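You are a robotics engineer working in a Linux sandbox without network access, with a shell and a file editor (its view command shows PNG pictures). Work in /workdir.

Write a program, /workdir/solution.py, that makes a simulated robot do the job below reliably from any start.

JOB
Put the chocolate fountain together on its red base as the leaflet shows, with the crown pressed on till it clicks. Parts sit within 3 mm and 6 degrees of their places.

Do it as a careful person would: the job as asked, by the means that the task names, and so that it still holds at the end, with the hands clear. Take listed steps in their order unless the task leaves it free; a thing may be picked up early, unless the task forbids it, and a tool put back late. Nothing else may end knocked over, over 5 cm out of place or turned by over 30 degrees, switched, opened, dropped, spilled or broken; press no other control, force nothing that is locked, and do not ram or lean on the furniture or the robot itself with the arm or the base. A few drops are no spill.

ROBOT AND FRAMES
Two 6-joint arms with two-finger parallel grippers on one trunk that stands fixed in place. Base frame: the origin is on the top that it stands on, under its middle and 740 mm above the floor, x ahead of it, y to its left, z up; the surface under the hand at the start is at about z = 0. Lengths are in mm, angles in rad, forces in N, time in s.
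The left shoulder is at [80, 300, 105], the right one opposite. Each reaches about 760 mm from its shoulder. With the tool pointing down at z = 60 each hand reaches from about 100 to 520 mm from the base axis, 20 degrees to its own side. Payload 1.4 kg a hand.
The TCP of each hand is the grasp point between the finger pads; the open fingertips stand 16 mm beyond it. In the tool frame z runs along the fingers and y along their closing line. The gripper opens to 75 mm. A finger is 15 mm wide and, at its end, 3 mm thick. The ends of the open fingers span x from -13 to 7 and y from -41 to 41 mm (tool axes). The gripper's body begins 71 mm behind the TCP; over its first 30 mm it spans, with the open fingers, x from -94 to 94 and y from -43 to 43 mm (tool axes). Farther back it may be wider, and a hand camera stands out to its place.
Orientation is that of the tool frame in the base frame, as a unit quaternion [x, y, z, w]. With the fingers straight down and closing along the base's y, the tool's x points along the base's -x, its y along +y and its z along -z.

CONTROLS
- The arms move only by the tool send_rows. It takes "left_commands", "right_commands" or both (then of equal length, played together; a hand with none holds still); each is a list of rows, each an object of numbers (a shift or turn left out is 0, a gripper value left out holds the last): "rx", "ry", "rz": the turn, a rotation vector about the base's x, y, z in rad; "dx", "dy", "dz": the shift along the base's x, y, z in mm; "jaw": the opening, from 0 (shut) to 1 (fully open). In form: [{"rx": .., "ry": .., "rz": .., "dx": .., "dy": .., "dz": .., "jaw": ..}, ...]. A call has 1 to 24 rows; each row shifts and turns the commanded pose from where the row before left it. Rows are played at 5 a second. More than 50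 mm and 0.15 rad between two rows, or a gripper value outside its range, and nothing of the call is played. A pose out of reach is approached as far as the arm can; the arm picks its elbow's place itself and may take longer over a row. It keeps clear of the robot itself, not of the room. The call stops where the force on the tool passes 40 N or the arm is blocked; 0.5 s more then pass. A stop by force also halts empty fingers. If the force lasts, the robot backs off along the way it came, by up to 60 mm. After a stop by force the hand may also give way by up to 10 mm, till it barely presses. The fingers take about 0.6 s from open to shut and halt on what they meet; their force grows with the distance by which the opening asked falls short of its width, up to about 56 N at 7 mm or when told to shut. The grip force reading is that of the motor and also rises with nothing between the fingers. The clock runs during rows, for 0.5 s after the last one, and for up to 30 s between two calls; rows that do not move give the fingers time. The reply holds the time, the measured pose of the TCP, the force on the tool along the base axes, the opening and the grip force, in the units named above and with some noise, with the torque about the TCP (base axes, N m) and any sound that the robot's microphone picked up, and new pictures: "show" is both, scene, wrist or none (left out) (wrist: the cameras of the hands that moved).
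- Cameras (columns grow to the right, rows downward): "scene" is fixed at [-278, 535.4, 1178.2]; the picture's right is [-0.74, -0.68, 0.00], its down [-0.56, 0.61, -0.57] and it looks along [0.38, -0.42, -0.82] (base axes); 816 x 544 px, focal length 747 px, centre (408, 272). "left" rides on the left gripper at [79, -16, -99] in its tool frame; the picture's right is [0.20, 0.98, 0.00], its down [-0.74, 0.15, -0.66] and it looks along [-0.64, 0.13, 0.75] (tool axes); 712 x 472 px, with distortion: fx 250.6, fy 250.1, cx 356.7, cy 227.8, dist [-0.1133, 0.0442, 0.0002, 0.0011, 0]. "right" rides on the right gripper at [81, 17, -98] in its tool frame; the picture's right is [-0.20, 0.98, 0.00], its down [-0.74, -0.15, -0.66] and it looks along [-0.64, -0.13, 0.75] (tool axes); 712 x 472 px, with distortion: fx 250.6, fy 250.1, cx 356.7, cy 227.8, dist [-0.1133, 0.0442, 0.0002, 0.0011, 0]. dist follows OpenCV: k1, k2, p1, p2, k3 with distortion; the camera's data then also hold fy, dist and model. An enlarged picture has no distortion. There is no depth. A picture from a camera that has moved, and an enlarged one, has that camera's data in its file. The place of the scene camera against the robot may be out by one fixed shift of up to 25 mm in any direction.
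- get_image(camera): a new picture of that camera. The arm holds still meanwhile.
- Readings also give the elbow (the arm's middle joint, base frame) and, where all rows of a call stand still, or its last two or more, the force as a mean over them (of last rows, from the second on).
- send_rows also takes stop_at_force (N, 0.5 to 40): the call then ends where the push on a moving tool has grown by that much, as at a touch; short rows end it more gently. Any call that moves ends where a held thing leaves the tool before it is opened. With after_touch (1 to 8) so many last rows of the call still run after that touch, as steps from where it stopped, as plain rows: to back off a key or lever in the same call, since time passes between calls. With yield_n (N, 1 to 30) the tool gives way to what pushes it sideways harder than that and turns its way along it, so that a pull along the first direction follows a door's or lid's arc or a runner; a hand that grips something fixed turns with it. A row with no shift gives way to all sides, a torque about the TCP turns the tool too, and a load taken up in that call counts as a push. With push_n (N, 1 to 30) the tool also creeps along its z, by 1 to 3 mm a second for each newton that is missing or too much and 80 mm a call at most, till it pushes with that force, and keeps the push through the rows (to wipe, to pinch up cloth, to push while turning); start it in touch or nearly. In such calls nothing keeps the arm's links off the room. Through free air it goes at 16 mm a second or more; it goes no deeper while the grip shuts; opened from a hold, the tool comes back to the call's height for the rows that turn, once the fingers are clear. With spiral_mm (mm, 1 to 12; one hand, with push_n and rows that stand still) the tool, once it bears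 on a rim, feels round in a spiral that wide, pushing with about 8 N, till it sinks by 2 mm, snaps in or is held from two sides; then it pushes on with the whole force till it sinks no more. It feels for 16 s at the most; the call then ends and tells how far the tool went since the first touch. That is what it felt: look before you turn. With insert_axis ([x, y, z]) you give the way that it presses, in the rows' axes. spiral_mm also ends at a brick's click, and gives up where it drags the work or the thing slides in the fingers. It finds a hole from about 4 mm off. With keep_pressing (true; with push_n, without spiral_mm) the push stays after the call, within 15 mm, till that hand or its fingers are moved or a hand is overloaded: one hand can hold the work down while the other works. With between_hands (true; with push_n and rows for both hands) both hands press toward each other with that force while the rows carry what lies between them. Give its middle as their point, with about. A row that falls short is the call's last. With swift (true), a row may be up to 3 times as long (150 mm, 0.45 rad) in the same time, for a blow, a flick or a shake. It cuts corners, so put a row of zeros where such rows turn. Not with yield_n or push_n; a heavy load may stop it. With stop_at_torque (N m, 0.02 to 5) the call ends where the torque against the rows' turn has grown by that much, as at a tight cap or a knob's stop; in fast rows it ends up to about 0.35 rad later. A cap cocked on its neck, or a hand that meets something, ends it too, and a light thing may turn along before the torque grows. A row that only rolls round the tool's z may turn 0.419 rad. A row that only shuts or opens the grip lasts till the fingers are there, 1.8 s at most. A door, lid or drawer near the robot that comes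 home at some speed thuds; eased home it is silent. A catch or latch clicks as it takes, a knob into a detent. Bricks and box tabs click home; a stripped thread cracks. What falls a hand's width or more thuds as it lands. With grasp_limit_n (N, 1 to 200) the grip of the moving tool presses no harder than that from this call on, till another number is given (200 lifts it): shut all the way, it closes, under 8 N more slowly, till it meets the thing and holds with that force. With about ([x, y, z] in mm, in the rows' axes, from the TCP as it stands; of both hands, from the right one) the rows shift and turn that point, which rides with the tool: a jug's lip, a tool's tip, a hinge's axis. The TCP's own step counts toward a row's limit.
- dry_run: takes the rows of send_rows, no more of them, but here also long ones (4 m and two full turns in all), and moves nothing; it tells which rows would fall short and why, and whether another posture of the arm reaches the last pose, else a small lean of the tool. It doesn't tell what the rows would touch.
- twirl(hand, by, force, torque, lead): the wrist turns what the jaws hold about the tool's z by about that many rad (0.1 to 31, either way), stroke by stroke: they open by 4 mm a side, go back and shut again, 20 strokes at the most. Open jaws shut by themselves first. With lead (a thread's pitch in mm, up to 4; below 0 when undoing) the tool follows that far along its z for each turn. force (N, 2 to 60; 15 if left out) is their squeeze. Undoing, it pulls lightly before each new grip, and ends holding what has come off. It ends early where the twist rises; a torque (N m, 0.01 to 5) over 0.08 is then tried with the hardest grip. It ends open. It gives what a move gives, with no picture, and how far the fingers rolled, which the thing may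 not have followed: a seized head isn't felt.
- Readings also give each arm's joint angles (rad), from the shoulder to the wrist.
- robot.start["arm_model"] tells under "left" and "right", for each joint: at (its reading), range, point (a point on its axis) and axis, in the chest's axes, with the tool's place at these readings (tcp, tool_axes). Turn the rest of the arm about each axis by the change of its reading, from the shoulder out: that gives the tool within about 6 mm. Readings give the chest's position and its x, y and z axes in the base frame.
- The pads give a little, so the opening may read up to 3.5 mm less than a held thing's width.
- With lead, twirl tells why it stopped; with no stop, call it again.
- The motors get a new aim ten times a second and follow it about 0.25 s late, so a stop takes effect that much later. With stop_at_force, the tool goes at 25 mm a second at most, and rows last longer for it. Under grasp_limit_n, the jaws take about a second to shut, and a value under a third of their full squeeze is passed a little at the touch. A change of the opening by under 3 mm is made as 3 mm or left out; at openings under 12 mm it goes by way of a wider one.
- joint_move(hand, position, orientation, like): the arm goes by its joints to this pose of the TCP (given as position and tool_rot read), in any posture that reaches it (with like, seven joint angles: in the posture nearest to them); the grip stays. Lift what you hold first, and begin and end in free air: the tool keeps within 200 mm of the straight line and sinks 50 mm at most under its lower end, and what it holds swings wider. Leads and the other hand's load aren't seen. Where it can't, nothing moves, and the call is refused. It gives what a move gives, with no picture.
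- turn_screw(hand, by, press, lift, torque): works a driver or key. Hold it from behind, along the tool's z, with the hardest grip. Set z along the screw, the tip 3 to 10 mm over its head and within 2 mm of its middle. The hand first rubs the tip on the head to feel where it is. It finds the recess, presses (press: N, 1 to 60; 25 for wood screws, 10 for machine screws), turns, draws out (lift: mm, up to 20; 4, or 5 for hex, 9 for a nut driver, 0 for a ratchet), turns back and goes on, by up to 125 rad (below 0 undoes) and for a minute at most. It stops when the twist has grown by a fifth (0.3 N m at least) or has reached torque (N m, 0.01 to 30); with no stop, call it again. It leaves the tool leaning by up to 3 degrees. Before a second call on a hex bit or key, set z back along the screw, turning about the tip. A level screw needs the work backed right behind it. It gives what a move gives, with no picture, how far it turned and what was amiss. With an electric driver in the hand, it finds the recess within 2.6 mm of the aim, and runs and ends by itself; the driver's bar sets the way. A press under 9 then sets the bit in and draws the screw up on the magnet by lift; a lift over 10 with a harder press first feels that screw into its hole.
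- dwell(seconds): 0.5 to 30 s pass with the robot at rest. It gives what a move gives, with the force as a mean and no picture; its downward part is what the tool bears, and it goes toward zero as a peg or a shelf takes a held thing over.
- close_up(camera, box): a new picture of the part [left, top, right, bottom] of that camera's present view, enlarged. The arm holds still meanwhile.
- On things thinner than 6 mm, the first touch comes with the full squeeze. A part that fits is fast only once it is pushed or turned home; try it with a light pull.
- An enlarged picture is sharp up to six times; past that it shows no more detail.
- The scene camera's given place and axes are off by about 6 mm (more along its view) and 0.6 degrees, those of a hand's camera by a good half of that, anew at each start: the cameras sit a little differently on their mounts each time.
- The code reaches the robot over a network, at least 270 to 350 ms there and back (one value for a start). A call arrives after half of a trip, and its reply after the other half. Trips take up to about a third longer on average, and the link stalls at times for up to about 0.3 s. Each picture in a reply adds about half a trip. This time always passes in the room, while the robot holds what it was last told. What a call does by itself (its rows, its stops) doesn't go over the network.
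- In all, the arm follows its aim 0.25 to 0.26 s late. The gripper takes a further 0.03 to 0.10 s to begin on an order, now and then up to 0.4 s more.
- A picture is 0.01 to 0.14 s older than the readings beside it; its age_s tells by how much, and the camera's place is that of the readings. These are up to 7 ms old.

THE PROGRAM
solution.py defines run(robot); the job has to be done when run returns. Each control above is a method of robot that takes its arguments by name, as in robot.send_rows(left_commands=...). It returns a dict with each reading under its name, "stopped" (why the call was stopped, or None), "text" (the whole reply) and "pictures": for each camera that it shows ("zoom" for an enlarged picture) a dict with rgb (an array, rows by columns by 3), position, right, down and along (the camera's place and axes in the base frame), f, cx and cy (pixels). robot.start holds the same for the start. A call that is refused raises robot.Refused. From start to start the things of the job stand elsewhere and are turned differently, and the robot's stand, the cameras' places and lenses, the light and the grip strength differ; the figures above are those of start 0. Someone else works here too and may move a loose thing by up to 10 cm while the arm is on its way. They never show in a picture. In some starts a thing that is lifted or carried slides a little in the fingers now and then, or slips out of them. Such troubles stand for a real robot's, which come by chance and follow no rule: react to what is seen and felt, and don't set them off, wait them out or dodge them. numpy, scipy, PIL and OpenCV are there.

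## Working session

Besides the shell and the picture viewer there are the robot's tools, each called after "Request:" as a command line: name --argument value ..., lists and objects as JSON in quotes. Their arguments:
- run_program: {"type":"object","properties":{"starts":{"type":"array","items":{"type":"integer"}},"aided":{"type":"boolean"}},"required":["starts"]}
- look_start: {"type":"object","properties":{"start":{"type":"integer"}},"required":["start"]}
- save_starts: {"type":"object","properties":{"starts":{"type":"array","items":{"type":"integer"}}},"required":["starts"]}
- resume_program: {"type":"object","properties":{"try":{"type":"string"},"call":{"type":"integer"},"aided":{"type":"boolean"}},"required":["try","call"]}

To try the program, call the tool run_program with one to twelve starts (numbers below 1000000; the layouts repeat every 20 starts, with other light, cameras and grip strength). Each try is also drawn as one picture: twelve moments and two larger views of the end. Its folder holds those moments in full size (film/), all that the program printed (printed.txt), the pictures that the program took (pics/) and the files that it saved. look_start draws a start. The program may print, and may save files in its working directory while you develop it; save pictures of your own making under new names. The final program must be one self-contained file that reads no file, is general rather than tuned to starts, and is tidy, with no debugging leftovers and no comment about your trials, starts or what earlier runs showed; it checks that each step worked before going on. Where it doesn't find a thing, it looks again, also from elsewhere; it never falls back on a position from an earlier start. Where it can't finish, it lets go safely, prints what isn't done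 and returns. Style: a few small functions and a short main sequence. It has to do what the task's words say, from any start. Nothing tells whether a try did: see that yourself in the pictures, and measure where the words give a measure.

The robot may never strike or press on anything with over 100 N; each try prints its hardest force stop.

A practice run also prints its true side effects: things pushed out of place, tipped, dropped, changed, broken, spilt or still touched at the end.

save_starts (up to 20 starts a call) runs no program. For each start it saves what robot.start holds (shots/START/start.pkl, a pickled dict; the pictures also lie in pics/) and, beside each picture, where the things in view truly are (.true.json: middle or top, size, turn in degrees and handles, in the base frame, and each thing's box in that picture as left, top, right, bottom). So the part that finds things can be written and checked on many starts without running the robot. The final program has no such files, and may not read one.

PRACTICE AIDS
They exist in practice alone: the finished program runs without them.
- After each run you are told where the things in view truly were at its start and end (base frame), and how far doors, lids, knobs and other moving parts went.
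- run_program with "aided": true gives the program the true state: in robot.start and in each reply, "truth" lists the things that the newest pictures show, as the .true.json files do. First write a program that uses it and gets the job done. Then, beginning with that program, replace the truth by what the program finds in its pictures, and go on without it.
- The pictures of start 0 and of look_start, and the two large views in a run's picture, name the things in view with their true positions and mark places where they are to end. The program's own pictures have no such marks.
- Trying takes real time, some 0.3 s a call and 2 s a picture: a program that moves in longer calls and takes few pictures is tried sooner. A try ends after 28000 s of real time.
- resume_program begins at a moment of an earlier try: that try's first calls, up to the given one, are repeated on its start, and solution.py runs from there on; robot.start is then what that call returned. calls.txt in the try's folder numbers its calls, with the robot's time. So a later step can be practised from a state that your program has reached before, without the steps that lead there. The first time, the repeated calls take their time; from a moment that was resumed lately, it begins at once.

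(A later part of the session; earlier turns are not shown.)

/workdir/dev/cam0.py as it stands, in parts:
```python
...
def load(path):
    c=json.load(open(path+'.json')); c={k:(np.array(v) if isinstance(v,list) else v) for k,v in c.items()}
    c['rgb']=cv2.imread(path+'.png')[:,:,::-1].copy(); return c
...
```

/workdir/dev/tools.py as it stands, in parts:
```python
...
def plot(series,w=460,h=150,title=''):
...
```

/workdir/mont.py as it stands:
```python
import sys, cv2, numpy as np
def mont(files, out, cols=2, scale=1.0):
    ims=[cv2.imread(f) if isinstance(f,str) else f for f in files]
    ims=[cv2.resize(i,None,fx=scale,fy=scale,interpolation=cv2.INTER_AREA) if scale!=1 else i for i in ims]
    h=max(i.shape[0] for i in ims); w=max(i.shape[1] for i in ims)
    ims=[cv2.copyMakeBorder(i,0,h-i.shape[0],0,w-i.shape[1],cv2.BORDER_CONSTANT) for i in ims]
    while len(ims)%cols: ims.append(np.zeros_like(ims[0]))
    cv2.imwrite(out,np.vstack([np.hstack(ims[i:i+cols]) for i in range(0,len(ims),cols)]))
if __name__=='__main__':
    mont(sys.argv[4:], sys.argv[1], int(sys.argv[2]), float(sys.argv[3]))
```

```bash
cd /workdir/dev; cat p3_arm.py p4_world.py
```

```text
# ---------------------------------------------------------------- arms

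JOINTS = [0, 1, 3, 4, 5, 6]


class Chain:
    """An arm's kinematics in the base frame, for many postures at once."""

    def __init__(self, model, chest):
        self.rest, self.limits = np.array(model["at"])[JOINTS], np.array(model["range"])[JOINTS]
        self.points = moved(chest, np.array(model["point"])[JOINTS])
        self.axes = spun(chest, unit(np.array(model["axis"])[JOINTS]))
        self.tool = chest @ frame(Rotation.from_matrix(np.transpose(model["tool_axes"])).as_matrix(), model["tcp"])
        self.foot = self.points[0] * [1, 1, 0]

    def forward(self, q):
        """Tool pose, and each joint's point and axis."""
        T, points, axes = frame(p=np.zeros(q.shape[:-1] + (3,))), [], []
        for k, (point, axis) in enumerate(zip(self.points, self.axes)):
            points.append(moved(T, point[None])[..., 0, :])
            axes.append(spun(T, axis[None])[..., 0, :])
            R = turn((q[..., k:k + 1] - self.rest[k]) * axis)
            T = T @ frame(R, point - R @ point)
        return T @ self.tool, np.stack(points, -2), np.stack(axes, -2)

    def jacobian(self, q, about=None):
        T, points, axes = self.forward(q)
        about = T[..., None, :3, 3] if about is None else about
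        return T, np.swapaxes(np.concatenate([np.cross(axes, about - points), axes], -1), -1, -2)

    def solve(self, T):
        """Joint angles for tool poses, and by how much they miss."""
        wrist = T[..., :3, 3] - 185 * T[..., :3, 2] - self.foot
        q = np.zeros(T.shape[:-2] + (6,)) + [0, 0.2, 1.6, 0.3, np.pi / 2, 0]
        q[..., 0] = self.rest[0] + self.axes[0, 2] * np.arctan2(wrist[..., 1], wrist[..., 0])
        scale = np.array([1, 1, 1, 200, 200, 200])
        for _ in range(30):
            here, J = self.jacobian(q)
            miss, J = twist_between(here, T) * scale, J * scale[:, None]
            Jt = np.swapaxes(J, -1, -2)
            step = np.linalg.solve(Jt @ J + 30 * np.eye(6), Jt @ miss[..., None])[..., 0]
            step /= np.maximum(1, np.abs(step).max(-1, keepdims=True) / 0.45)
            q, last = np.clip(q + step, *self.limits.T), q
            if np.abs(q - last).max() < 2e-4:
                break
        return q, np.linalg.norm(miss, axis=-1)


class Arm:
    """One arm: its readings, its commanded pose, and the errors that turn readings into true poses."""

    def __init__(self, robot, side, index):
        start = robot.start
        self.robot, self.side, self.index = robot, side, index
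        self.chain = Chain(start["arm_model"][side], frame(np.transpose(start["chest axes"]), start["chest position"]))
        self.offsets, self.shift, self.load = np.zeros(6), np.zeros(3), None
        self.travelled = np.zeros(6)
        self.q = np.array(start[side + "_joint angles"])[JOINTS]
        self.read(start)
        self.aim, self.lens = self.reading, View(start["pictures"][side])
        self.given_mount = self.mount = inv(self.reading) @ self.lens.given

    def read(self, reply):
        side = self.side
        q = np.array(reply[side + "_joint angles"])[JOINTS]
        self.travelled += np.abs(q - self.q)
        self.q, self.opening = q, reply[side + "_opening"]
        self.reading = frame(Rotation.from_quat(reply[side + "_tool_rot"]).as_matrix(), reply[side + "_position"])
        self.force, self.text = np.array(reply[side + "_wrist_force"]), reply.get("text", "")

    def correction(self, q):
        """What turns a read tool pose into the true one, at these read joint angles."""
        return frame(p=self.shift) @ self.chain.forward(q + self.offsets)[0] @ inv(self.chain.forward(q)[0])

    @property
    def hand(self):
        return self.correction(self.q) @ self.reading

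    @property
    def camera(self):
        return self.hand @ self.mount

    def postures(self, poses):
        """True joint angles for true tool poses, and the room that is left to the joints' ends."""
        q, miss = self.chain.solve(frame(p=-self.shift) @ poses)
        low, high = self.chain.limits.T
        room = np.minimum(q - self.offsets - low, high - q + self.offsets).min(-1)
        stretch = np.abs(q[..., 2] - self.offsets[2] - low[2])
        return q, np.where(miss < 1, np.minimum(room, stretch - 0.1), -miss / 100)

    def as_read(self, poses):
        return inv(self.correction(self.postures(poses)[0] - self.offsets)) @ poses

    def play(self, aims, jaw=None, rest=1, **options):
        """Command these read poses one per row. Returns the last reply."""
        aims = [*aims] + [aims[-1] if len(aims) else self.aim] * rest
        for first in range(0, len(aims), 24):
            rows = []
            for aim in aims[first:first + 24]:
                rows.append(dict(zip(("dx", "dy", "dz", "rx", "ry", "rz"), map(float, twist_between(self.aim, aim)))))
                if jaw is not None:
                    rows[-1]["jaw"] = float(np.clip(jaw / 75, 0, 1))
                self.aim = aim
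            reply = self.robot.send_rows(**{self.side + "_commands": rows}, **options)
            self.read(reply)
            if reply["stopped"]:
                self.aim = self.reading
                break
        return reply

    def follow(self, poses, pace=28.0, **options):
        """Move through true tool poses that lie close together, easing in and out."""
        way = np.concatenate([self.aim[None], self.as_read(poses)])
        steps = twist_between(way[:-1], way[1:])
        cost = np.maximum(np.linalg.norm(steps[:, :3], axis=1) / pace, np.linalg.norm(steps[:, 3:], axis=1) / 0.09)
        clock = np.concatenate([[0], np.cumsum(cost + 1e-6)])
        t = np.linspace(0, 1, int(1.25 * clock[-1]) + 3)[1:]
        at = np.interp(t - 0.04 * np.sin(2 * np.pi * t), clock / clock[-1], np.arange(len(way)))
        k = np.minimum(at.astype(int), len(steps) - 1)
        return self.play(nudged(way[k], steps[k] * (at - k)[:, None]), **options)


    def miss(self, pose, point):
        """The twist, about a point that rides with the tool, from the read pose to a true pose."""
        at = frame(p=point)
        return twist_between(self.reading @ at, self.as_read(pose[None])[0] @ at)

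    def shove(self, twist, point, pace=6.0):
        """Shift the command by a twist about a point that rides with the tool."""
        at = frame(p=point)
        count = int(max(np.linalg.norm(twist[:3]) / pace, np.linalg.norm(twist[3:]) / 0.04)) + 1
        return self.play(line(self.aim @ at, nudged(self.aim @ at, twist), count) @ inv(at))

    def settle(self, pose, point=np.zeros(3), within=0.6, tries=6):
        """Go to a near pose, adding what friction and sag leave over to the command. Tells whether it got there."""
        for k in range(tries + 1):
            miss = self.miss(pose, point)
            off, askew = np.linalg.norm(miss[:3]), np.linalg.norm(miss[3:])
            if off < within and askew < within * DEG + 0.2 * DEG or k == tries or k > 1 and off > 6:
                return off < within + 1.5
            self.shove(miss * np.repeat([1, askew > 0.35 * DEG], 3), point, 6 + off / 5)

    def jaws(self, opening, force=200):
        self.play([], jaw=opening, rest=4, grasp_limit_n=force)


# ---------------------------------------------------------------- what is where

Offer = namedtuple("Offer", "score part pose")


class Part:
    """A part's shape and its pose: in the base frame, or in the tool frame of the arm that holds it."""

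    def __init__(self, name, shape, floor=TRAY_FLOOR):
        self.name, self.shape, self.floor = name, shape, floor
        self.pose = self.holder = self.index = self.carrier = None
        self.floor_doubt, self.covered = 0.3, False

    @property
    def place(self):
        return self.holder.hand @ self.pose if self.holder else self.pose

    def rides_on(self, other):
        return self is other or self.carrier is not None and self.carrier.rides_on(other)


class World:
    """The filter. For each arm it holds joint offsets, a shift and the camera's mount; for each part a pose."""
    ARM_DOUBT = np.r_[0.7 * DEG, [1.3 * DEG] * 2, [2.5 * DEG] * 3, [5.0] * 3, [4.0] * 3, [0.3 * DEG] * 3]

    def __init__(self, robot, parts):
        self.robot, self.parts = robot, parts
        self.arms = [Arm(robot, side, np.arange(15) + 15 * k) for k, side in enumerate(("left", "right"))]
        for k, part in enumerate(parts):
            part.index = np.arange(6) + 30 + 6 * k
        self.cov = np.diag(np.r_[self.ARM_DOUBT, self.ARM_DOUBT, np.ones(6 * len(parts))] ** 2)

    def known(self):
        return [part for part in self.parts if part.pose is not None]

    def other(self, arm):
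        return self.arms[arm is self.arms[0]]

    def shake(self, part, sigma):
        """Allow for a part having moved by about sigma in its own axes, together with all that it carries."""
        root = np.zeros((len(self.cov), 6))
        for rider in self.known():
            if rider.rides_on(part):
                root[rider.index] = lever((rider.pose - part.pose)[:3, 3], part.pose[:3, :3]) * sigma
        self.cov = self.cov + root @ root.T

    def put(self, part, pose, sigma, holder=None, carrier=None):
        """Set a part's pose anew; it shares the error of its carrier."""
        part.pose, part.holder, part.carrier = pose, holder, carrier
        change = np.eye(len(self.cov))
        change[part.index] = 0
        if carrier:
            change[np.ix_(part.index, carrier.index)] = lever((pose - carrier.pose)[:3, 3])
        self.cov = change @ self.cov @ change.T
        self.shake(part, sigma)

    def influence(self, arm, part, T):
        """How each state moves a pose T that the arm's camera sees: of a part, or of the hand's own fingers."""
        S, seen = np.zeros((6, len(self.cov))), arm.mount[:3, :3].T
        S[:, arm.index[9:]] = -lever(T[:3, 3], seen)
        if part is None:
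            return S
        to_camera = lever(np.zeros(3), arm.camera[:3, :3].T)
        S[:, part.index] = to_camera @ lever(np.zeros(3), part.holder.hand[:3, :3]) if part.holder else to_camera
        for mover, sign in ((arm, -1), (part.holder, 1)):
            if mover:
                J = mover.chain.jacobian(mover.q + mover.offsets, part.place[:3, 3] - mover.shift)[1]
                S[:, mover.index[:9]] += sign * to_camera @ np.hstack([J, np.eye(6, 3)])
        return S

    def correct(self, change):
        for arm in self.arms:
            d = change[arm.index]
            arm.offsets, arm.shift, arm.mount = arm.offsets + d[:6], arm.shift + d[6:9], nudged(arm.mount, d[9:])
        for part in self.known():
            part.pose = nudged(part.pose, change[part.index])

    def seen_pose(self, arm, part):
        return inv(arm.mount) if part is None else inv(arm.camera) @ part.place

    def blockers(self, arm, part):
        """Everything else that may hide a part, or the fingers, with its pose in the camera's frame."""
        solids = [(other.shape, self.seen_pose(arm, other)) for other in self.known() if other is not part]
        for owner in self.arms if part else []:
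            margin = 6 if owner is not arm else 0.7 if part is arm.load else 2
            solids += [(hull, inv(arm.camera) @ owner.hand) for hull in Fingers(owner.opening).solids(margin)]
        return solids

    def expect(self, arm, part):
        """A part's pose as the camera should see it, how the states move it, and its covariance."""
        T = self.seen_pose(arm, part)
        S = self.influence(arm, part, T)
        blur = 0.05 + np.linalg.norm(T[:3, 3]) ** 2 / 3e5
        return T, S, S @ self.cov @ S.T + np.diag([blur] * 3 + [0.1 * DEG] * 3) ** 2

    def fit(self, arm, view, part):
        T, _, cov = self.expect(arm, part)
        shape = Fingers(arm.opening) if part is None else part.shape
        return best_fit(view, shape, T, cov, self.blockers(arm, part))

    def accept(self, arm, part, fit):
        T, S, cov = self.expect(arm, part)
        gain = self.cov @ S.T
        self.correct(gain @ np.linalg.solve(cov, twist_between(T, fit.pose)))
        self.cov = self.cov - gain @ np.linalg.solve(np.eye(6) + fit.information @ cov, fit.information) @ gain.T
        self.cov = (self.cov + self.cov.T) / 2

    def picture(self, arm, points=None):
        """A new picture from an arm's camera; given points, it is enlarged to hold just those."""
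        if points is None:
            picture = self.robot.get_image(camera=arm.side)["pictures"][arm.side]
        else:
            box = arm.lens.box(moved(inv(arm.camera), points))
            picture = self.robot.close_up(camera=arm.side, box=box)["pictures"]["zoom"]
        view = View(picture)
        arm.reading = view.given @ inv(arm.given_mount)
        for each in self.arms:
            way, index = np.minimum(each.travelled, 1.0) ** 0.7, each.index[:9]
            drift = np.r_[(0.01 + 0.1 * way.max() + 0.25 * way) * DEG, [0.03 + 0.8 * way.max()] * 3]
            self.cov[index, index] += drift ** 2
            each.travelled = np.zeros(6)
        return view

    def measure(self, arm, view, part):
        """Fit one part, or the fingers, and take the fit in if it is good."""
        fit = self.fit(arm, view, part)
        if fit is None or not fit.good():
            return None
        self.accept(arm, part, fit)
        return fit

    def observe(self, arm, view, parts=None):
        """Measure these parts, or all that are near, the largest in the picture first. Returns the good fits."""
        def extent(part):
            T = self.seen_pose(arm, part)
            return visible_outline(view, part.shape, T, [], 12)[0][2].sum() * (np.linalg.norm(T[:3, 3]) < 520)
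        sizes = {part: extent(part) for part in parts or self.known() if not part.covered}
        order = sorted((part for part in sizes if sizes[part] > 4), key=sizes.get, reverse=True)
        fits = {part: self.measure(arm, view, part) for part in order}
        return {part: fit for part, fit in fits.items() if fit}

    def vacant(self, part, pose):
        return all(np.linalg.norm((other.pose - pose)[:2, 3]) > 0.7 * (other.shape.radius + part.shape.radius)
                   for other in self.known() if other is not part and not other.holder)

    def stand(self, arm, part, pose):
        """Put a part where a search with this arm's camera found it."""
        slack = 6 + 500 * np.sqrt(np.diag(self.cov)[arm.index[3]])
        self.put(part, pose, spread(slack, part.floor_doubt, 0.1, part.shape.loose_yaw))

    def try_place(self, arm, view, part, pose):
        """The fit of an unplaced part, were it standing about there, and the pose that this would give it."""
        cov = self.cov
        self.stand(arm, part, pose)
        fit = self.fit(arm, view, part)
        part.pose, self.cov = None, cov
        if fit and fit.quality > 0.2 and fit.share > 0.55:
            return Offer(fit.likeness, part, upright(arm.camera @ fit.pose, part.floor))

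    def discover(self, arm, view):
        """Search a picture for the parts whose place is unknown, and confirm each match in an enlarged one."""
        def wanted():
            return {part.shape: part for part in self.parts[::-1] if part.pose is None}
        offers = [self.try_place(arm, view, part, pose) for part in wanted().values()
                  for pose in likely_places(view, arm.camera, part.shape, part.floor) if self.vacant(part, pose)]
        offers = sorted((offer for offer in offers if offer and offer.score > 0.3), key=lambda offer: -offer.score)
        while offers:
            spot = offers[0].pose
            rivals = [offer for offer in offers if np.linalg.norm((offer.pose - spot)[:3, 3]) < 25]
            offers = [offer for offer in offers if np.linalg.norm((offer.pose - spot)[:3, 3]) >= 25]
            rivals = {offer.part.shape: offer.pose for offer in rivals[::-1]}
            if any(shape in TIERS for shape in rivals):
                rivals = {shape: spot for shape in TIERS} | rivals
            rivals = {wanted()[shape]: pose for shape, pose in rivals.items() if shape in wanted()}
            if any(self.vacant(part, pose) for part, pose in rivals.items()):
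                self.confirm(arm, rivals)

    def confirm(self, arm, rivals):
        """Decide in an enlarged picture which of these parts, if any, stands at its supposed pose."""
        view = self.picture(arm, np.vstack([moved(pose, part.shape.skin()) for part, pose in rivals.items()]))
        offers = [self.try_place(arm, view, part, pose) for part, pose in rivals.items()]
        best = max(filter(None, offers), key=lambda offer: offer.score, default=None)
        if best and best.score > 0.42 and self.vacant(best.part, best.pose):
            self.stand(arm, best.part, best.pose)
            if not self.measure(arm, view, best.part):
                best.part.pose = None
```

```bash
cd /workdir/dev; cat p5_plan.py p6_job.py
```

```text
# ---------------------------------------------------------------- planning

FINGERTIP = np.array([6.5, 0.0, 16.0])
HAND_BALLS = np.array([[-42, 0, -125, 42], [-42, 0, -165, 45], [88, 0, -108, 30], [55, 0, -110, 20], [20, 0, -110, 20]]
                      + [[x, y, -82, 23] for x in (-8, -42, -76) for y in (-42, 0, 42)], float)
FINGER_BALLS = np.array([[1, 2, 10, 8], [-5, 4, -8, 13], [-12, 8, -30, 19], [-42, 8, -42, 17], [-8, 13, -52, 17],
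                         [-70, 13, -58, 15]], float)


def balls(arm, poses, q, opening):
    """The arm and hand as balls (x, y, z, radius) for each pose; the first ones are the hand's."""
    fingers = FINGER_BALLS + [0, opening / 2, 0, 0]
    hand = np.vstack([HAND_BALLS, fingers, fingers * [1, -1, 1, 1]])
    joints = arm.chain.forward(q)[1] + arm.shift
    links = [joints[:, k] + t * (joints[:, k + 1] - joints[:, k]) for k in (1, 2) for t in np.linspace(0.2, 1, 5)]
    centres = np.concatenate([moved(poses, hand[:, :3]), np.stack(links + [joints[:, 4]], 1)], 1)
    return centres, np.r_[hand[:, 3], [40] * 11], len(hand)


def from_drum(P, centre, radius, top):
    """Signed distance from an upright cylinder that reaches down to the table."""
    out, up = np.linalg.norm(P[..., :2] - centre[:2], axis=-1) - radius, P[..., 2] - top
    return np.where((out > 0) & (up > 0), np.hypot(out, up), np.maximum(out, up))


def clearance(world, arm, poses, opening, ignore=(), load=None):
    """For each tool pose: the gap to everything else, and the room left to the joints' ends."""
    q, room = arm.postures(poses)
    P, radii, count = balls(arm, poses, q, opening)
    if load:
        skin = moved(poses, moved(load[1], load[0].skin()))
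        P, radii, count = np.concatenate([skin, P], 1), np.r_[[3] * skin.shape[1], radii], count + skin.shape[1]
    gaps = [from_drum(P, np.zeros(2), 45, 900), np.maximum(LEAFLET_FOOT + 0.35 * P[..., 2] - P[..., 0], P[..., 2] - 270),
            np.where(np.arange(len(radii)) < count, from_drum(P, arm.chain.foot, 55, 140), 99)]
    for part in world.known():
        if not part.holder and part not in ignore:
            gaps += [from_drum(P, part.pose[:3, 3], r, part.pose[2, 3] + z) for r, z in part.shape.drums]
    idle = world.other(arm)
    centres, sizes, _ = balls(idle, idle.hand[None], idle.q[None] + idle.offsets, idle.opening)
    gaps.append((np.linalg.norm(P[..., None, :] - centres[0], axis=-1) - sizes - 10).min(-1))
    return (np.min(gaps, 0) - radii).min(1), room


def polar(arm, T):
    """A pose as its bearing from the arm's foot and the pose with that bearing taken out."""
    bearing = np.arctan2(*(T[:3, 3] - arm.chain.foot)[1::-1])
    return bearing, inv(frame(turn(bearing * UP), arm.chain.foot)) @ T


def swing(arm, bearing, local):
    return frame(turn(np.multiply.outer(bearing, UP)), arm.chain.foot) @ local


def routes(arm, A, B):
    """Ways from pose A to pose B, the plainest first: lift, draw in, swing round, reach out, lower."""
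    (a, first), (b, last) = polar(arm, A), polar(arm, B)
    for reach, height in sorted(product((999, 300, 235), (0, 170, 230, 275, 310, 345)), key=lambda w: w[1] - w[0] / 5):
        lifted = [frame(T[:3, :3], [T[0, 3], 0, max(T[2, 3], height)]) for T in (first, last)]
        drawn = [frame(T[:3, :3], [min(T[0, 3], reach), 0, T[2, 3]]) for T in lifted]
        keys = [(a, first), (a, lifted[0]), (a, drawn[0]), (b, drawn[1]), (b, lifted[1]), (b, last)]
        way = []
        for (p, P), (q, Q) in zip(keys, keys[1:]):
            count = int(np.ceil((np.linalg.norm(twist_between(P, Q) * np.repeat([1, 150], 3)) + 350 * abs(q - p)) / 22))
            way += [*swing(arm, np.linspace(p, q, count + 1)[1:], line(P, Q, count))] if count else []
        yield np.array(way or [B])


def travel(world, arm, goal, ignore=()):
    """Move the hand, with its load, to a pose by the plainest way that keeps clear."""
    load = arm.load and (arm.load.shape, arm.load.pose)
    ends = clearance(world, arm, np.array([arm.hand, goal]), arm.opening, ignore, load)
    best = -np.inf, None
    for way in routes(arm, arm.hand, goal):
        gap, room = clearance(world, arm, way, arm.opening, ignore, load)
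        gone = np.linalg.norm(way[:, None, :3, 3] - [arm.hand[:3, 3], goal[:3, 3]], axis=2)
        needed = np.minimum(25, (ends[0] - 2 + 0.1 * gone).min(1))
        score = min((gap - needed).min(), 300 * (room.min() - min(0.02, ends[1].min() - 0.01)))
        best = max(best, (score, way), key=lambda pair: pair[0])
        if score >= 0:
            break
    if best[0] < -18:
        raise Trouble(f"the {arm.side} arm has no clear way")
    reply = arm.follow(best[1], pace=20 if load else 30)
    if reply["stopped"]:
        raise Trouble(f"the {arm.side} arm was stopped: {reply['stopped']}")


def outlook(arm, bearing, reach, height, dip):
    """A pose that faces away from the arm's foot; the bearing, in degrees, counts toward the other arm."""
    bearing = -bearing * DEG * np.sign(arm.chain.foot[1])
    return swing(arm, bearing, frame(hold(0.0, dip * DEG), [reach, 0, height]))


def park(world, arm):
    travel(world, arm, outlook(arm, -35, 220, 290, 45))


def gripping(job, foot, yaw, dip):
    """The tool pose that grips the job's part where that stands upright on the point foot."""
    R = hold(yaw, dip)
    ahead = np.stack([np.cos(yaw), np.sin(yaw), 0 * yaw], -1)
    return frame(R, foot + job.grip * UP + 2.5 * ahead - R @ FINGERTIP)


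def backed(T, back, up):
    """A tool pose drawn back on the level and lifted."""
    return frame(T[..., :3, :3], T[..., :3, 3] + up * UP - back * np.cross(T[..., :3, 1], UP))


def best_yaw(world, arm, job, dip, foot, offsets, ignore):
    """The best direction from which to hold a part at a point, and how good it is, with the hand also backed off."""
    bearing = np.arctan2(*(foot - arm.chain.foot)[1::-1])
    aside = np.arange(-50, 51, 10) * DEG
    poses = np.array([backed(gripping(job, foot, bearing + aside, dip), *offset) for offset in offsets])
    gap, room = clearance(world, arm, poses.reshape(-1, 4, 4), job.opening, ignore)
    score = np.minimum(np.minimum(gap, 200 * room), 25).reshape(len(offsets), -1).min(0) - 6 * np.abs(aside)
    return score.max(), bearing + aside[score.argmax()]


def choose_grasp(world, job):
    """The arm, the dip and the directions for taking and placing a part that leave the most room."""
    plans, carrier = [], job.carrier.pose[:3, 3]
    stack = [part for part in world.known() if part.rides_on(world.parts[0])]
    for arm, (rank, dip) in product(world.arms, enumerate(np.array(job.dips) * DEG)):
        take = best_yaw(world, arm, job, dip, job.part.pose[:3, 3], [(0, 0), job.standoff, (0, 60)], [job.part])
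        give = best_yaw(world, arm, job, dip, carrier + job.seat * UP, [(0, 0), (60, 0), (0, job.hover - job.seat)], stack)
        span = sum(np.linalg.norm((p - arm.chain.foot)[:2]) for p in (carrier, job.part.pose[:3, 3]))
        plans.append((min(take[0], give[0]) - 3 * rank - span / 100, min(take[0], give[0]), arm, dip, take[1], give[1]))
    _, room, *plan = max(plans, key=lambda plan: plan[0])
    if room < -4:
        raise Trouble(f"no room to take the {job.part.name}")
    return plan


# ---------------------------------------------------------------- the job

# grip: height of the fingertips above the part's foot. standoff: (back, up) from where the hand comes in.
# hover, entry, seat: heights of the foot on the carrier before lowering, where the narrow fit begins, and at home.
Job = namedtuple("Job", "part carrier grip width opening dips standoff hover entry seat")
FROM_ABOVE, FROM_BEHIND = (20, 75), (75, 10)
OUTLOOKS = [(0, 185, 220, 69), (45, 185, 220, 69), (45, 220, 265, 56), (0, 220, 265, 56), (-35, 185, 220, 69),
            (-35, 220, 265, 56), (22, 250, 245, 66), (70, 200, 245, 62), (-60, 200, 245, 62), (20, 300, 280, 56)]


def leaflet():
    """The base, and the steps of the leaflet in their order."""
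    base, tower = Part("base", BASE, floor=0.0), Part("tower", TOWER)
    return base, [
        Job(Part("basin", BASIN), base, 6, 33.4, 62, (42, 39), FROM_ABOVE, 135, 90, 70),
        Job(Part("auger", AUGER), base, 78, 23, 52, (36, 31), FROM_BEHIND, 125, 108, 90),
        Job(tower, base, 80, 32, 62, (29, 25, 20), FROM_BEHIND, 268, 89.5, 72),
        Job(Part("large tier", LARGE), tower, 27, 41, 70, (33,), FROM_ABOVE, 214, 172, 47),
        Job(Part("first sleeve", SLEEVE), tower, 19, 41, 66, (37,), FROM_ABOVE, 205, 190, 81),
        Job(Part("middle tier", MIDDLE), tower, 26, 41, 70, (37, 34), FROM_ABOVE, 211, 172, 93),
        Job(Part("second sleeve", SLEEVE), tower, 16, 41, 66, (41, 38), FROM_ABOVE, 205, 190, 127),
        Job(Part("small tier", SMALL), tower, 26, 41, 70, (37, 34), FROM_ABOVE, 208, 172, 139),
        Job(Part("crown", CROWN), tower, 21, 54, 75, (52, 47, 42, 37), FROM_ABOVE, 205, 190, 173)]


def wake(world):
    """Lift both hands above the parts, and find from its own fingers where each camera sits."""
    for arm in world.arms:
        arm.follow(line(arm.hand, frame(hold(0.0, 45 * DEG), arm.hand[:3, 3] + [10, 0, 170])))
    for arm in world.arms:
        for bearing in (0, -20, 20, -40):
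            travel(world, arm, outlook(arm, bearing, 220, 265, 56))
            fingers = Fingers(arm.opening).outline(None, 10)[0]
            if world.measure(arm, world.picture(arm, moved(arm.hand, fingers)), None):
                break


def survey(world, needed):
    """Look round with both hands until these parts are found."""
    for some in (OUTLOOKS[:2], OUTLOOKS[2:5], OUTLOOKS[5:]):
        for arm, where in product(world.arms, some):
            if all(part.pose is not None for part in needed):
                return
            if where is some[0]:
                park(world, world.other(arm))
            travel(world, arm, outlook(arm, *where))
            view = world.picture(arm)
            world.observe(arm, view)
            world.discover(arm, view)
    lost = [part.name for part in needed if part.pose is None]
    if lost:
        raise Trouble("cannot find the " + ", ".join(lost))


def span(part, low, high, radius=None):
    """Points round a stretch of a part's axis, in the base frame."""
    radius = radius or part.shape.radius
    return moved(part.place, np.array([[radius * np.cos(a), radius * np.sin(a), z]
                                       for z in (low, high) for a in np.arange(8) * np.pi / 4]))


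def sight(world, arm, parts, points=None):
    """Measure in a new picture; a part that isn't where expected is sought a little wider. True if all are seen."""
    view = world.picture(arm, points)
    seen = world.observe(arm, view)
    for part in parts:
        if part not in seen:
            cov = world.cov
            world.shake(part, spread(6, 8, 5, 10 * (part.shape.loose_yaw > 1)) if part.holder else spread(10, 1, 0.5))
            if not world.measure(arm, view, part):
                world.cov = cov
                return False
    return True


def take(world, job, arm, dip, yaw):
    """Close in on a part, looking at each stage, then grip and lift it. Tells whether it is held."""
    part = job.part

    def stage(share):
        return backed(gripping(job, part.pose[:3, 3], yaw, dip), *(share * np.array(job.standoff)))

    park(world, world.other(arm))
    arm.jaws(job.opening)
    travel(world, arm, stage(1))
    for share in (1, 0.4, 0):
        arm.settle(stage(share), within=1.5, tries=2)
        world.shake(part, spread(1.5, 0.1, 0.1, 0.1))
        if not sight(world, arm, [part], None if share == 1 else span(part, 0, job.grip + 30)):
            arm.follow(line(arm.hand, stage(1)))
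            part.pose = None
            return False
    arm.settle(stage(0), FINGERTIP)
    arm.jaws(0, 200)
    in_hand = inv(arm.hand) @ part.pose
    world.put(part, in_hand, spread(1.5, 1, 1.5, part.shape.loose_yaw / 3), holder=arm)
    arm.load = part
    for _ in range(5):
        arm.shove(np.r_[8 * UP, 0, 0, 0], FINGERTIP, 3)
    return holds(world, arm, job)


def holds(world, arm, job):
    world.shake(job.part, spread(0.5, 1, 1, job.part.shape.loose_yaw / 10))
    return abs(arm.opening - job.width) < 7 and sight(world, arm, [job.part], span(job.part, 0, job.grip + 25))


class Fitting:
    """Brings a held part down its carrier's axis."""

    def __init__(self, world, job, arm, dip, yaw):
        self.world, self.job, self.arm, self.axes = world, job, arm, hold(yaw, dip)
        self.bias = np.zeros(3)

    def pose(self, height):
        """The tool pose that has the part's foot at that height on the axis."""
        held, carrier = self.job.part.pose, self.job.carrier.pose
        R = turn(np.cross(self.axes @ held[:3, 2], carrier[:3, 2])) @ self.axes
        return frame(R, raised(carrier, height)[:3, 3] + self.bias - R @ held[:3, 3])

    @property
    def point(self):
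        return raised(self.job.part.pose, 18 * (self.job.part.shape in TIERS))[:3, 3]

    @property
    def height(self):
        return (inv(self.job.carrier.pose) @ self.job.part.place)[2, 3]

    def align(self, height, within):
        """Hold the part at a height, and correct by sight till it is on the axis."""
        world, job, arm = self.world, self.job, self.arm
        for _ in range(4):
            arm.settle(self.pose(height), self.point, within)
            world.shake(job.part, spread(0.2, 0.3, 0.3, job.part.shape.loose_yaw / 20))
            points = np.vstack([span(job.part, 0, min(job.grip + 12, 60)), span(job.carrier, height - 55, height, 25)])
            if not sight(world, arm, [job.part], points):
                raise Trouble(f"lost sight of the {job.part.name}")
            if np.linalg.norm(arm.miss(self.pose(height), self.point)[:2]) < within + 0.2:
                break
        arm.settle(self.pose(height), self.point, within)

    def lower(self, end, step, steer, limit):
        """Go down in steps; stop where the hand falls behind its command by limit. True if it got there."""
        arm, start = self.arm, self.height
        least, last = np.inf, self.pose(start)
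        for height in np.linspace(start, end, int(np.ceil(abs(start - end) / step)) + 1)[1:]:
            miss = arm.miss(self.pose(height), self.point)
            if not steer:
                miss = np.r_[(miss - arm.miss(last, self.point))[:2], miss[2], 0, 0, 0]
            last = self.pose(height)
            reply = arm.shove(miss * [1, 1, 1, 0.3, 0.3, 0.3], self.point, step / 2)
            lag = (arm.reading - arm.aim)[2, 3]
            least = min(least, lag)
            if reply["stopped"] or lag - least > limit:
                return False
        return self.height < end + 2.5


def put_on(world, job, arm, dip, yaw):
    """Thread the held part on and lower it to its seat."""
    fitting, base = Fitting(world, job, arm, dip, yaw), world.parts[0]
    travel(world, arm, backed(fitting.pose(job.hover + 10), 45, 0))
    world.shake(base, spread(1.5, 0.1, 0.1))
    world.shake(job.carrier, spread(0.1, 0.1, 0.7 * (job.carrier is not base)))
    if not (holds(world, arm, job) and sight(world, arm, [job.carrier])):
        raise Trouble("lost")
    ahead = np.array([np.cos(yaw), np.sin(yaw), 0])
    for forward, aside in ((0, 0), (1.3, 0), (-1.3, 0), (0, 1.3), (0, -1.3), (2.6, 0), (-2.6, 0)):
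        fitting.bias = forward * ahead + aside * np.cross(UP, ahead)
        fitting.align(job.hover, 1.0)
        if fitting.lower(job.entry + 6, 8, True, 8):
            fitting.align(job.entry + 5, 0.4)
            if fitting.lower(job.entry - 3, 2, True, 6) and fitting.lower(max(job.seat, job.entry - 12), 3, False, 8):
                break
    else:
        raise Trouble(f"the {job.part.name} does not go on")
    fitting.lower(job.seat, 7, False, 10)
    return fitting


def let_go(world, job, arm):
    """Open, draw back, and see whether the part sits at its place."""
    part = job.part
    arm.jaws(job.opening)
    arm.load = None
    seat = raised(job.carrier.pose, job.seat)
    if part.shape.loose_yaw > 1:
        seat = upright(part.place, seat[2, 3]) + frame(0 * np.eye(3), seat[:3, 3] - part.place[:3, 3]) * [[1], [1], [0], [0]]
    world.put(part, seat, spread(0.5, 3, 1.2, part.shape.loose_yaw / 2), carrier=job.carrier)
    arm.follow(line(arm.hand, backed(arm.hand, *(FROM_ABOVE if part.shape is BASIN else (45, 12)))), pace=10)
    sight(world, arm, [])
    seen = sight(world, arm, [part], span(part, -10, min(part.shape.height, 120)))
    sits = inv(job.carrier.pose) @ part.pose
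    return seen and abs(sits[2, 3] - job.seat) < 2.5 and sits[2, 2] > np.cos(5 * DEG)


def assemble(world, job):
    for _ in range(4):
        survey(world, [job.part])
        arm, dip, take_yaw, give_yaw = choose_grasp(world, job)
        if take(world, job, arm, dip, take_yaw):
            put_on(world, job, arm, dip, give_yaw)
            if not let_go(world, job, arm):
                raise Trouble(f"the {job.part.name} is not seated")
            if job.part.shape is TOWER:
                world.parts[2].covered = True
            return
        if arm.load:
            raise Trouble("not held")
    raise Trouble(f"cannot take the {job.part.name}")


def run(robot):
    base, jobs = leaflet()
    world = World(robot, [base] + [job.part for job in jobs])
    wake(world)
    survey(world, world.parts)
    for job in jobs:
        assemble(world, job)
    for arm in world.arms:
        park(world, arm)
```

```bash
cd /workdir/dev; cat harness.py show.py refit.py tools.py build.sh t_plan.py
```

```text
"""dev wrapper: logs calls, fits and snapshots"""
import sys, pickle, time, traceback, os, copy
sys.path.insert(0,'/workdir/dev')
import numpy as np
import sol as S
np.set_printoptions(precision=1,suppress=True,linewidth=220)
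LOG=open('log.txt','w'); REC=[]; CALLS=[]; ST=dict(call=0,pic=0,t=0.0)
def say(*a): print(f"[{ST['call']}]",*a,file=LOG,flush=True)
class Spy:
    def __init__(s,r): s._r=r; s.start=r.start; s.Refused=r.Refused
    def __getattr__(s,n):
        f=getattr(s._r,n)
        def g(**k):
            ST['call']+=1; r=f(**k); ST['pic']+=len(r.get('pictures') or {})
            CALLS.append((ST['call'],n,k,{a:b for a,b in r.items() if a!='pictures'}))
            if r.get('stopped'): say('STOPPED',r['stopped'])
            for l in r.get('text','').split('\n'):
                if any(w in l.lower() for w in ('sound','click','thud','heard','slip','left the')): say('TEXT',l)
            return r
        return g
    def __getstate__(s): return {}
    def __setstate__(s,d): s.__dict__['_r']=None
def desc(f): return 'None' if not f or not f.quality else f'q{f.quality:.2f} n{f.support:.0f} t{f.tint:.2f} s{f.surprise:.0f} sh{f.share:.2f}'
def wrap(o,n,before=None,after=None):
    f=getattr(o,n)
    def g(*a,**k):
        c=before(*a,**k) if before else None
        r=f(*a,**k)
        if after: after(r,c,*a,**k)
        return r
    setattr(o,n,g)
def sc(t): return np.asarray(t)*[1,1,1,57.3,57.3,57.3]
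def b_fit(W,arm,view,part):
    T,_,cov=W.expect(arm,part); return dict(pic=ST['pic'],call=ST['call'],name=part.name if part else 'fingers',shape=part.shape if part else S.Fingers(arm.opening),T0=T,cov=cov,others=W.blockers(arm,part),cam=arm.camera,held=bool(part and part.holder),side=arm.side,q=arm.q,mount=arm.mount)
def a_fit(f,c,W,arm,view,part):
    c['fit']=f; REC.append(c)
    if f and f.quality:
        d=S.twist_between(c['T0'],f.pose); R=arm.camera[:3,:3]; h=S.unit(R[:,2]*[1,1,0]); B=np.array([h,np.cross(S.UP,h),S.UP])@R
        say(f"    fit p{ST['pic']} {arm.side[0]} {c['name']}{'*' if c['held'] else ''} {desc(f)} {'ok' if f.good() else 'BAD'} d",sc(np.r_[B@d[:3],B@d[3:]]),'sd',np.sqrt(np.diag(B@c['cov'][:3,:3]@B.T)),'at',(arm.camera@f.pose)[:3,3])
wrap(S.World,'fit',b_fit,a_fit)
def rel(F):
    T=S.inv(F.job.carrier.pose)@F.job.part.place; p=S.inv(F.job.carrier.pose)@F.arm.hand@np.append(F.point,1)
    return f"h {T[2,3]:.1f} off {p[:2]} tilt {T[:2,2]*57.3} lag {sc(S.twist_between(F.arm.aim,F.arm.reading))} F {F.arm.force}"
CUR=dict(F=None)
def b_lower(F,*a): CUR['F']=F; say('  lower',a)
def a_lower(r,c,F,*a): CUR['F']=None; say('  lowered',r,rel(F))
wrap(S.Fitting,'lower',b_lower,a_lower)
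wrap(S.Fitting,'align',lambda F,*a:say('  align',a,'bias',F.bias),lambda r,c,F,*a:say('  aligned',rel(F)))
wrap(S.Arm,'shove',None,lambda r,c,*a,**k: say('     step',rel(CUR['F'])) if CUR['F'] else None)
wrap(S.Arm,'jaws',None,lambda r,c,arm,*a,**k: say('  jaws',arm.side,a,'->',arm.opening,CALLS[-1][3].get(arm.side+'_grip_force')))
wrap(S,'choose_grasp',None,lambda r,c,W,job: say('plan',job.part.name,r[0].side,np.array(r[1:])*57.3,job.part.pose[:3,3]))
wrap(S,'travel',None,lambda r,c,W,arm,goal,*a: say('  travelled',arm.side,goal[:3,3],'miss',(arm.hand-goal)[:3,3]))
def a_letgo(r,c,W,job,arm):
    T=S.inv(job.carrier.pose)@job.part.pose; say('LETGO',job.part.name,r,'rel',T[:3,3],'tilt',T[:2,2]*57.3,'world',job.part.pose[:3,3],job.part.pose[:2,2]*57.3)
wrap(S,'let_go',None,a_letgo)
wrap(S,'take',None,lambda r,c,W,job,arm,*a: say('TAKE',job.part.name,r,arm.opening, '' if not arm.load else (job.part.pose[:3,3],job.part.place[:2,2]*57.3)))
def snap(tag,*objs):
    pickle.dump((ST['call'],objs),open(f'snap_{tag}.pkl','wb')); say('SNAP',tag)
def b_assemble(W,job): snap(W.parts.index(job.part),W,ST['jobs'])
wrap(S,'assemble',b_assemble)
def a_leaflet(r,c): ST['jobs']=r[1]
wrap(S,'leaflet',None,a_leaflet)
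SHAPES={n:getattr(S,n) for n in 'BASE BASIN AUGER TOWER SLEEVE CROWN LARGE MIDDLE SMALL'.split()}
def restore(path,robot):
    call,objs=pickle.load(open(path,'rb')); W=objs[0]; W.robot=robot
    for a in W.arms: a.robot=robot
    base,jobs=S.leaflet()
    for p,n in zip(W.parts,[base]+[j.part for j in jobs]): p.shape=n.shape
    jobs=[j._replace(part=W.parts[k+1],carrier=W.parts[0] if j.carrier is base else W.parts[3]) for k,j in enumerate(jobs)]
    ST['jobs']=jobs; ST['call']=call
    return W,jobs,objs[2:]
def go(robot,main=None):
    t=time.time(); c=time.process_time()
    try: (main or S.run)(Spy(robot))
    except Exception as e:
        say(traceback.format_exc()); print('FAILED',repr(e)[:200])
    finally:
        pickle.dump((REC,CALLS),open('rec.pkl','wb')); print('real',round(time.time()-t),'cpu',round(time.process_time()-c),'pics',ST['pic'])
from tools import *
import sol as S, cam0
def recs(run): return pickle.load(open(f'{run}/rec.pkl','rb'))
def picfiles(run): return sorted((f[:-4] for f in glob.glob(f'{run}/pics/*.png') if '/000_' not in f),key=lambda f:int(f.split('/')[-1].split('_')[0]))
def show(run,pics,out='/workdir/pics/dbg.png',cols=3,scale=0.85,only=None):
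    R,_=recs(run); files=picfiles(run); ims=[]; off=max([r['pic'] for r in R]+[0])-len(files) if False else 0
    for p in pics:
        v=S.View(cam0.load(files[p-1])); im=np.ascontiguousarray(v.rgb[:,:,::-1]).copy()
        for r in R:
            if r['pic']==p and (not only or only in r['name']):
                f=r['fit']; ok=f and f.quality
                overlay(S,v,[(r['shape'],f.pose if ok else r['T0'],r['others'])],1,(255,255,0) if ok and f.good() else (0,0,255),im)
        cv2.putText(im,str(p),(5,460),0,0.8,(0,255,255),2); ims.append(im)
    mont(ims,out,cols,scale)
if __name__=='__main__':
    a=sys.argv; show(glob.glob('/workdir/runs/'+a[1]+'*')[0],[int(x) for x in a[2].split(',')],cols=int(a[3]) if len(a)>3 else 3,scale=float(a[4]) if len(a)>4 else 0.8)
from tools import *
import sol as S
from sol import *
def refit(shape, obs, fixed=(), reaches=(5,5,4,4,3,3,2,2,2,1.5,1.5), prior=0.3, verbose=True):
    """obs: list of dict(view,T,others,cov). fixed: set of (vertex,0/1)."""
    prof=np.column_stack([shape.r,shape.z,shape.crease]); p0=prof.copy(); m=len(prof)
    for o in obs: o['T0']=o['T'].copy()
    for reach in reaches:
        sh=Lathe(shape.colour,prof); n=2*m+6*len(obs); A=np.zeros((n,n)); B=np.zeros(n); qs=[]
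        for i,o in enumerate(obs):
            v,T=o['view'],o['T']; ol,_=visible_outline(v,sh,T,o['others'],4); sl=slice(2*m+6*i,2*m+6*i+6)
            pr=np.linalg.inv(o['cov']); A[sl,sl]+=pr; B[sl]-=pr@twist_between(o['T0'],T)
            if len(ol[0])<10: qs.append(0); continue
            rr=reach*o.get('scale',1)
            uv,nn,rates=pixel_rates(v,T,ol); off,clear=v.nearest_edges(uv,nn,rr)
            w=ol[2]*clear/(1+(off/(0.4*rr))**2)**2; qs.append(w.sum()/ol[2].sum())
            P=ol[0]; G=rates[:,:3]@T[:3,:3]; rad=unit(P*[1,1,0]); gr=(G*rad).sum(1); gz=G[:,2]
            r,z=np.hypot(P[:,:1],P[:,1:2])-sh.r[:-1],P[:,2:]-sh.z[:-1]
            u=np.clip((r*sh.dr+z*sh.dz)/(sh.dr**2+sh.dz**2),0,1); j=np.hypot(r-u*sh.dr,z-u*sh.dz).argmin(1); k=np.arange(len(P)); u=u[k,j]
            J=np.zeros((len(P),n)); J[:,sl]=rates
            for dj,c in ((0,1-u),(1,u)): J[k,2*(j+dj)]+=gr*c; J[k,2*(j+dj)+1]+=gz*c
            w=w*min(1,100/ol[2].sum())*4
            A+=J.T@(J*w[:,None]); B+=J.T@(w*off)
        for j in range(m):
            for c in (0,1):
                w=1e5 if (j,c) in fixed or p0[j,0]==0 or (c==1 and p0[j,1] in (0,p0[:,1].max())) else prior
                A[2*j+c,2*j+c]+=w; B[2*j+c]+=w*(p0[j,c]-prof[j,c])
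        for j in range(m-1):
            for c in (0,1):
                if p0[j,c]==p0[j+1,c]:
                    e=np.zeros(n); e[2*j+c]=1; e[2*j+2+c]=-1; A+=1e5*np.outer(e,e)
        d=np.linalg.solve(A,B); prof[:,:2]+=d[:2*m].reshape(m,2)
        for j in range(m-1):
            for c in (0,1):
                if p0[j,c]==p0[j+1,c]: prof[j+1,c]=prof[j,c]
        prof[p0[:,0]==0,0]=0
        for i,o in enumerate(obs): o['T']=nudged(o['T'],d[2*m+6*i:2*m+6*i+6])
    if verbose:
        print('q',np.array(qs)); print([tuple(float(x) for x in np.round(r,1)) for r in prof])
    return Lathe(shape.colour,prof)
def crop(S,o,sh,size=400):
    v=o['view']; ol,_=visible_outline(v,sh,o['T'],[],6); uv=v.project(moved(o['T'],ol[0])); lo,hi=uv.min(0)-8,uv.max(0)+8
    sc=size/(hi-lo).max(); im=overlay(S,v,[(sh,o['T'],o['others'])],sc); lo=np.maximum(lo*sc,0).astype(int)
    return im[lo[1]:lo[1]+size,lo[0]:lo[0]+size]
import sys, pickle, json, glob, os, time
sys.path.insert(0,'/workdir'); sys.path.insert(0,'/workdir/dev')
from mont import mont
import numpy as np, cv2
np.set_printoptions(precision=2,suppress=True,linewidth=200)
def kind(n):
    for k in ('base','basin','auger','large','middle','small','sleeve','crown','tower'):
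        if k in n and 'tray' not in n: return k
def truth(start):
    d=json.load(open(f'/workdir/shots/{start%20}/pics/000_scene.true.json'))
    return [(kind(t['name']),np.array([*t['centre'][:2],t['foot_top_z'][0]])) for t in d['things'] if kind(t['name'])]
def overlay(S,view,items,scale=1,col=(255,255,0),im=None):
    """items: (shape,T in camera, others)"""
    if im is None: im=cv2.resize(np.ascontiguousarray(view.rgb[:,:,::-1]),None,fx=scale,fy=scale,interpolation=cv2.INTER_CUBIC)
    for sh,T,others in items:
        (P,D,W),_=S.visible_outline(view,sh,T,others,6)
        for u in view.project(S.moved(T,P)):
            cv2.circle(im,tuple(int(x) for x in (((u+0.5)*scale-0.5)*16)),12,col,-1,cv2.LINE_AA,4)
    return im
def world_overlay(S,W,arm,view,scale=1,fingers=True):
    items=[(p.shape,W.seen_pose(arm,p),W.blockers(arm,p)) for p in W.known()]
    im=overlay(S,view,items,scale)
    if fingers: overlay(S,view,[(S.Fingers(arm.opening),S.inv(arm.mount),[])],scale,(0,255,0),im)
    return im
def plot(series,w=460,h=150,title=''):
    im=np.full((h,w,3),255,np.uint8); allv=np.concatenate([np.asarray(s,float) for s in series]); lo,hi=allv.min(),allv.max()+1e-9
    Y=lambda v:(h-8-(np.asarray(v)-lo)/(hi-lo)*(h-16))
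    if lo<0<hi: cv2.line(im,(0,int(Y(0))),(w,int(Y(0))),(200,200,200))
    for s,c in zip(series,[(0,0,0),(200,0,0),(0,0,220),(0,150,0),(200,0,200),(0,150,200)]):
        p=np.column_stack([np.linspace(30,w-5,len(s)),Y(s)]).astype(np.int32); cv2.polylines(im,[p],False,c,1,cv2.LINE_AA)
        for q in p: cv2.circle(im,tuple(int(x) for x in q),1,c,-1)
    cv2.putText(im,f'{hi:.1f} {title}',(0,10),0,0.35,(0,0,0)); cv2.putText(im,f'{lo:.1f}',(0,h-2),0,0.35,(0,0,0))
    return im
#!/bin/bash
cd /workdir/dev; cat p1_geom.py p2_view.py p3_arm.py p4_world.py $(ls p5_*.py p6_*.py 2>/dev/null) > sol.py
from tools import *
from sol import *
import sol as S
for st in range(20):
    start=pickle.load(open(f'/workdir/shots/{st}/start.pkl','rb'))
    class R: pass
    R.start=start; base,jobs=leaflet(); W=World(R,[base]+[j.part for j in jobs]); tr=truth(st)
    for p in W.parts:
        k=[i for i,(n,x) in enumerate(tr) if n in p.name][0]; W.put(p,frame(p=tr.pop(k)[1]),spread(1,1,1))
    for a in W.arms: a.reading=outlook(a,-35,220,290,45); a.q=a.chain.solve(a.reading)[0]
    out=[]; t=time.time()
    for j in jobs:
        try:
            arm,dip,y0,y1=choose_grasp(W,j); stack=[p for p in W.known() if p.rides_on(base)]
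            s0=best_yaw(W,arm,j,dip,j.part.pose[:3,3],[(0,0),j.standoff,(0,60)],[j.part])[0]; s1=best_yaw(W,arm,j,dip,j.carrier.pose[:3,3]+j.seat*UP,[(0,0),(60,0),(0,j.hover-j.seat)],stack)[0]
            out.append(f'{arm.side[0]}{dip/DEG:.0f}:{s0:.0f}/{s1:.0f}')
        except Trouble as e: out.append('XXX')
        W.put(j.part,raised(j.carrier.pose,j.seat),spread(1,1,1),carrier=j.carrier)
    print(st,int(base.pose[1,3]),' '.join(out),f'{time.time()-t:.1f}s')
```

```bash
cd /workdir/dev; cat > /tmp/a.py <<'E'
from tools import *
o=pickle.load(open('/workdir/runs/010_start8/out.pkl','rb'))
for k in ('same','shake','plain'):
    a=np.array(o[k]); print(k,'mean',a.mean(0),'sd',a.std(0)); print(a.T)
ims=[]
for ax in range(3):
    c=np.array([x for x,_ in o[f'ramp{ax}']]); r=np.array([y for _,y in o[f'ramp{ax}']])
    r=r-r[0]
    ims.append(plot([c,r[:,0],r[:,1],r[:,2]],700,220,f'ramp{ax}'))
mont(ims,'/workdir/pics/dbg.png',1,1)
E
PYTHONPATH=/workdir/dev python3 /tmp/a.py
```

```text
Traceback (most recent call last):
  File "/tmp/a.py", line 1, in <module>
    from tools import *
  File "/workdir/dev/tools.py", line 3, in <module>
    from mont import mont
  File "/workdir/mont.py", line 1, in <module>
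    import sys, cv2, numpy as np
ModuleNotFoundError: No module named 'cv2'
```

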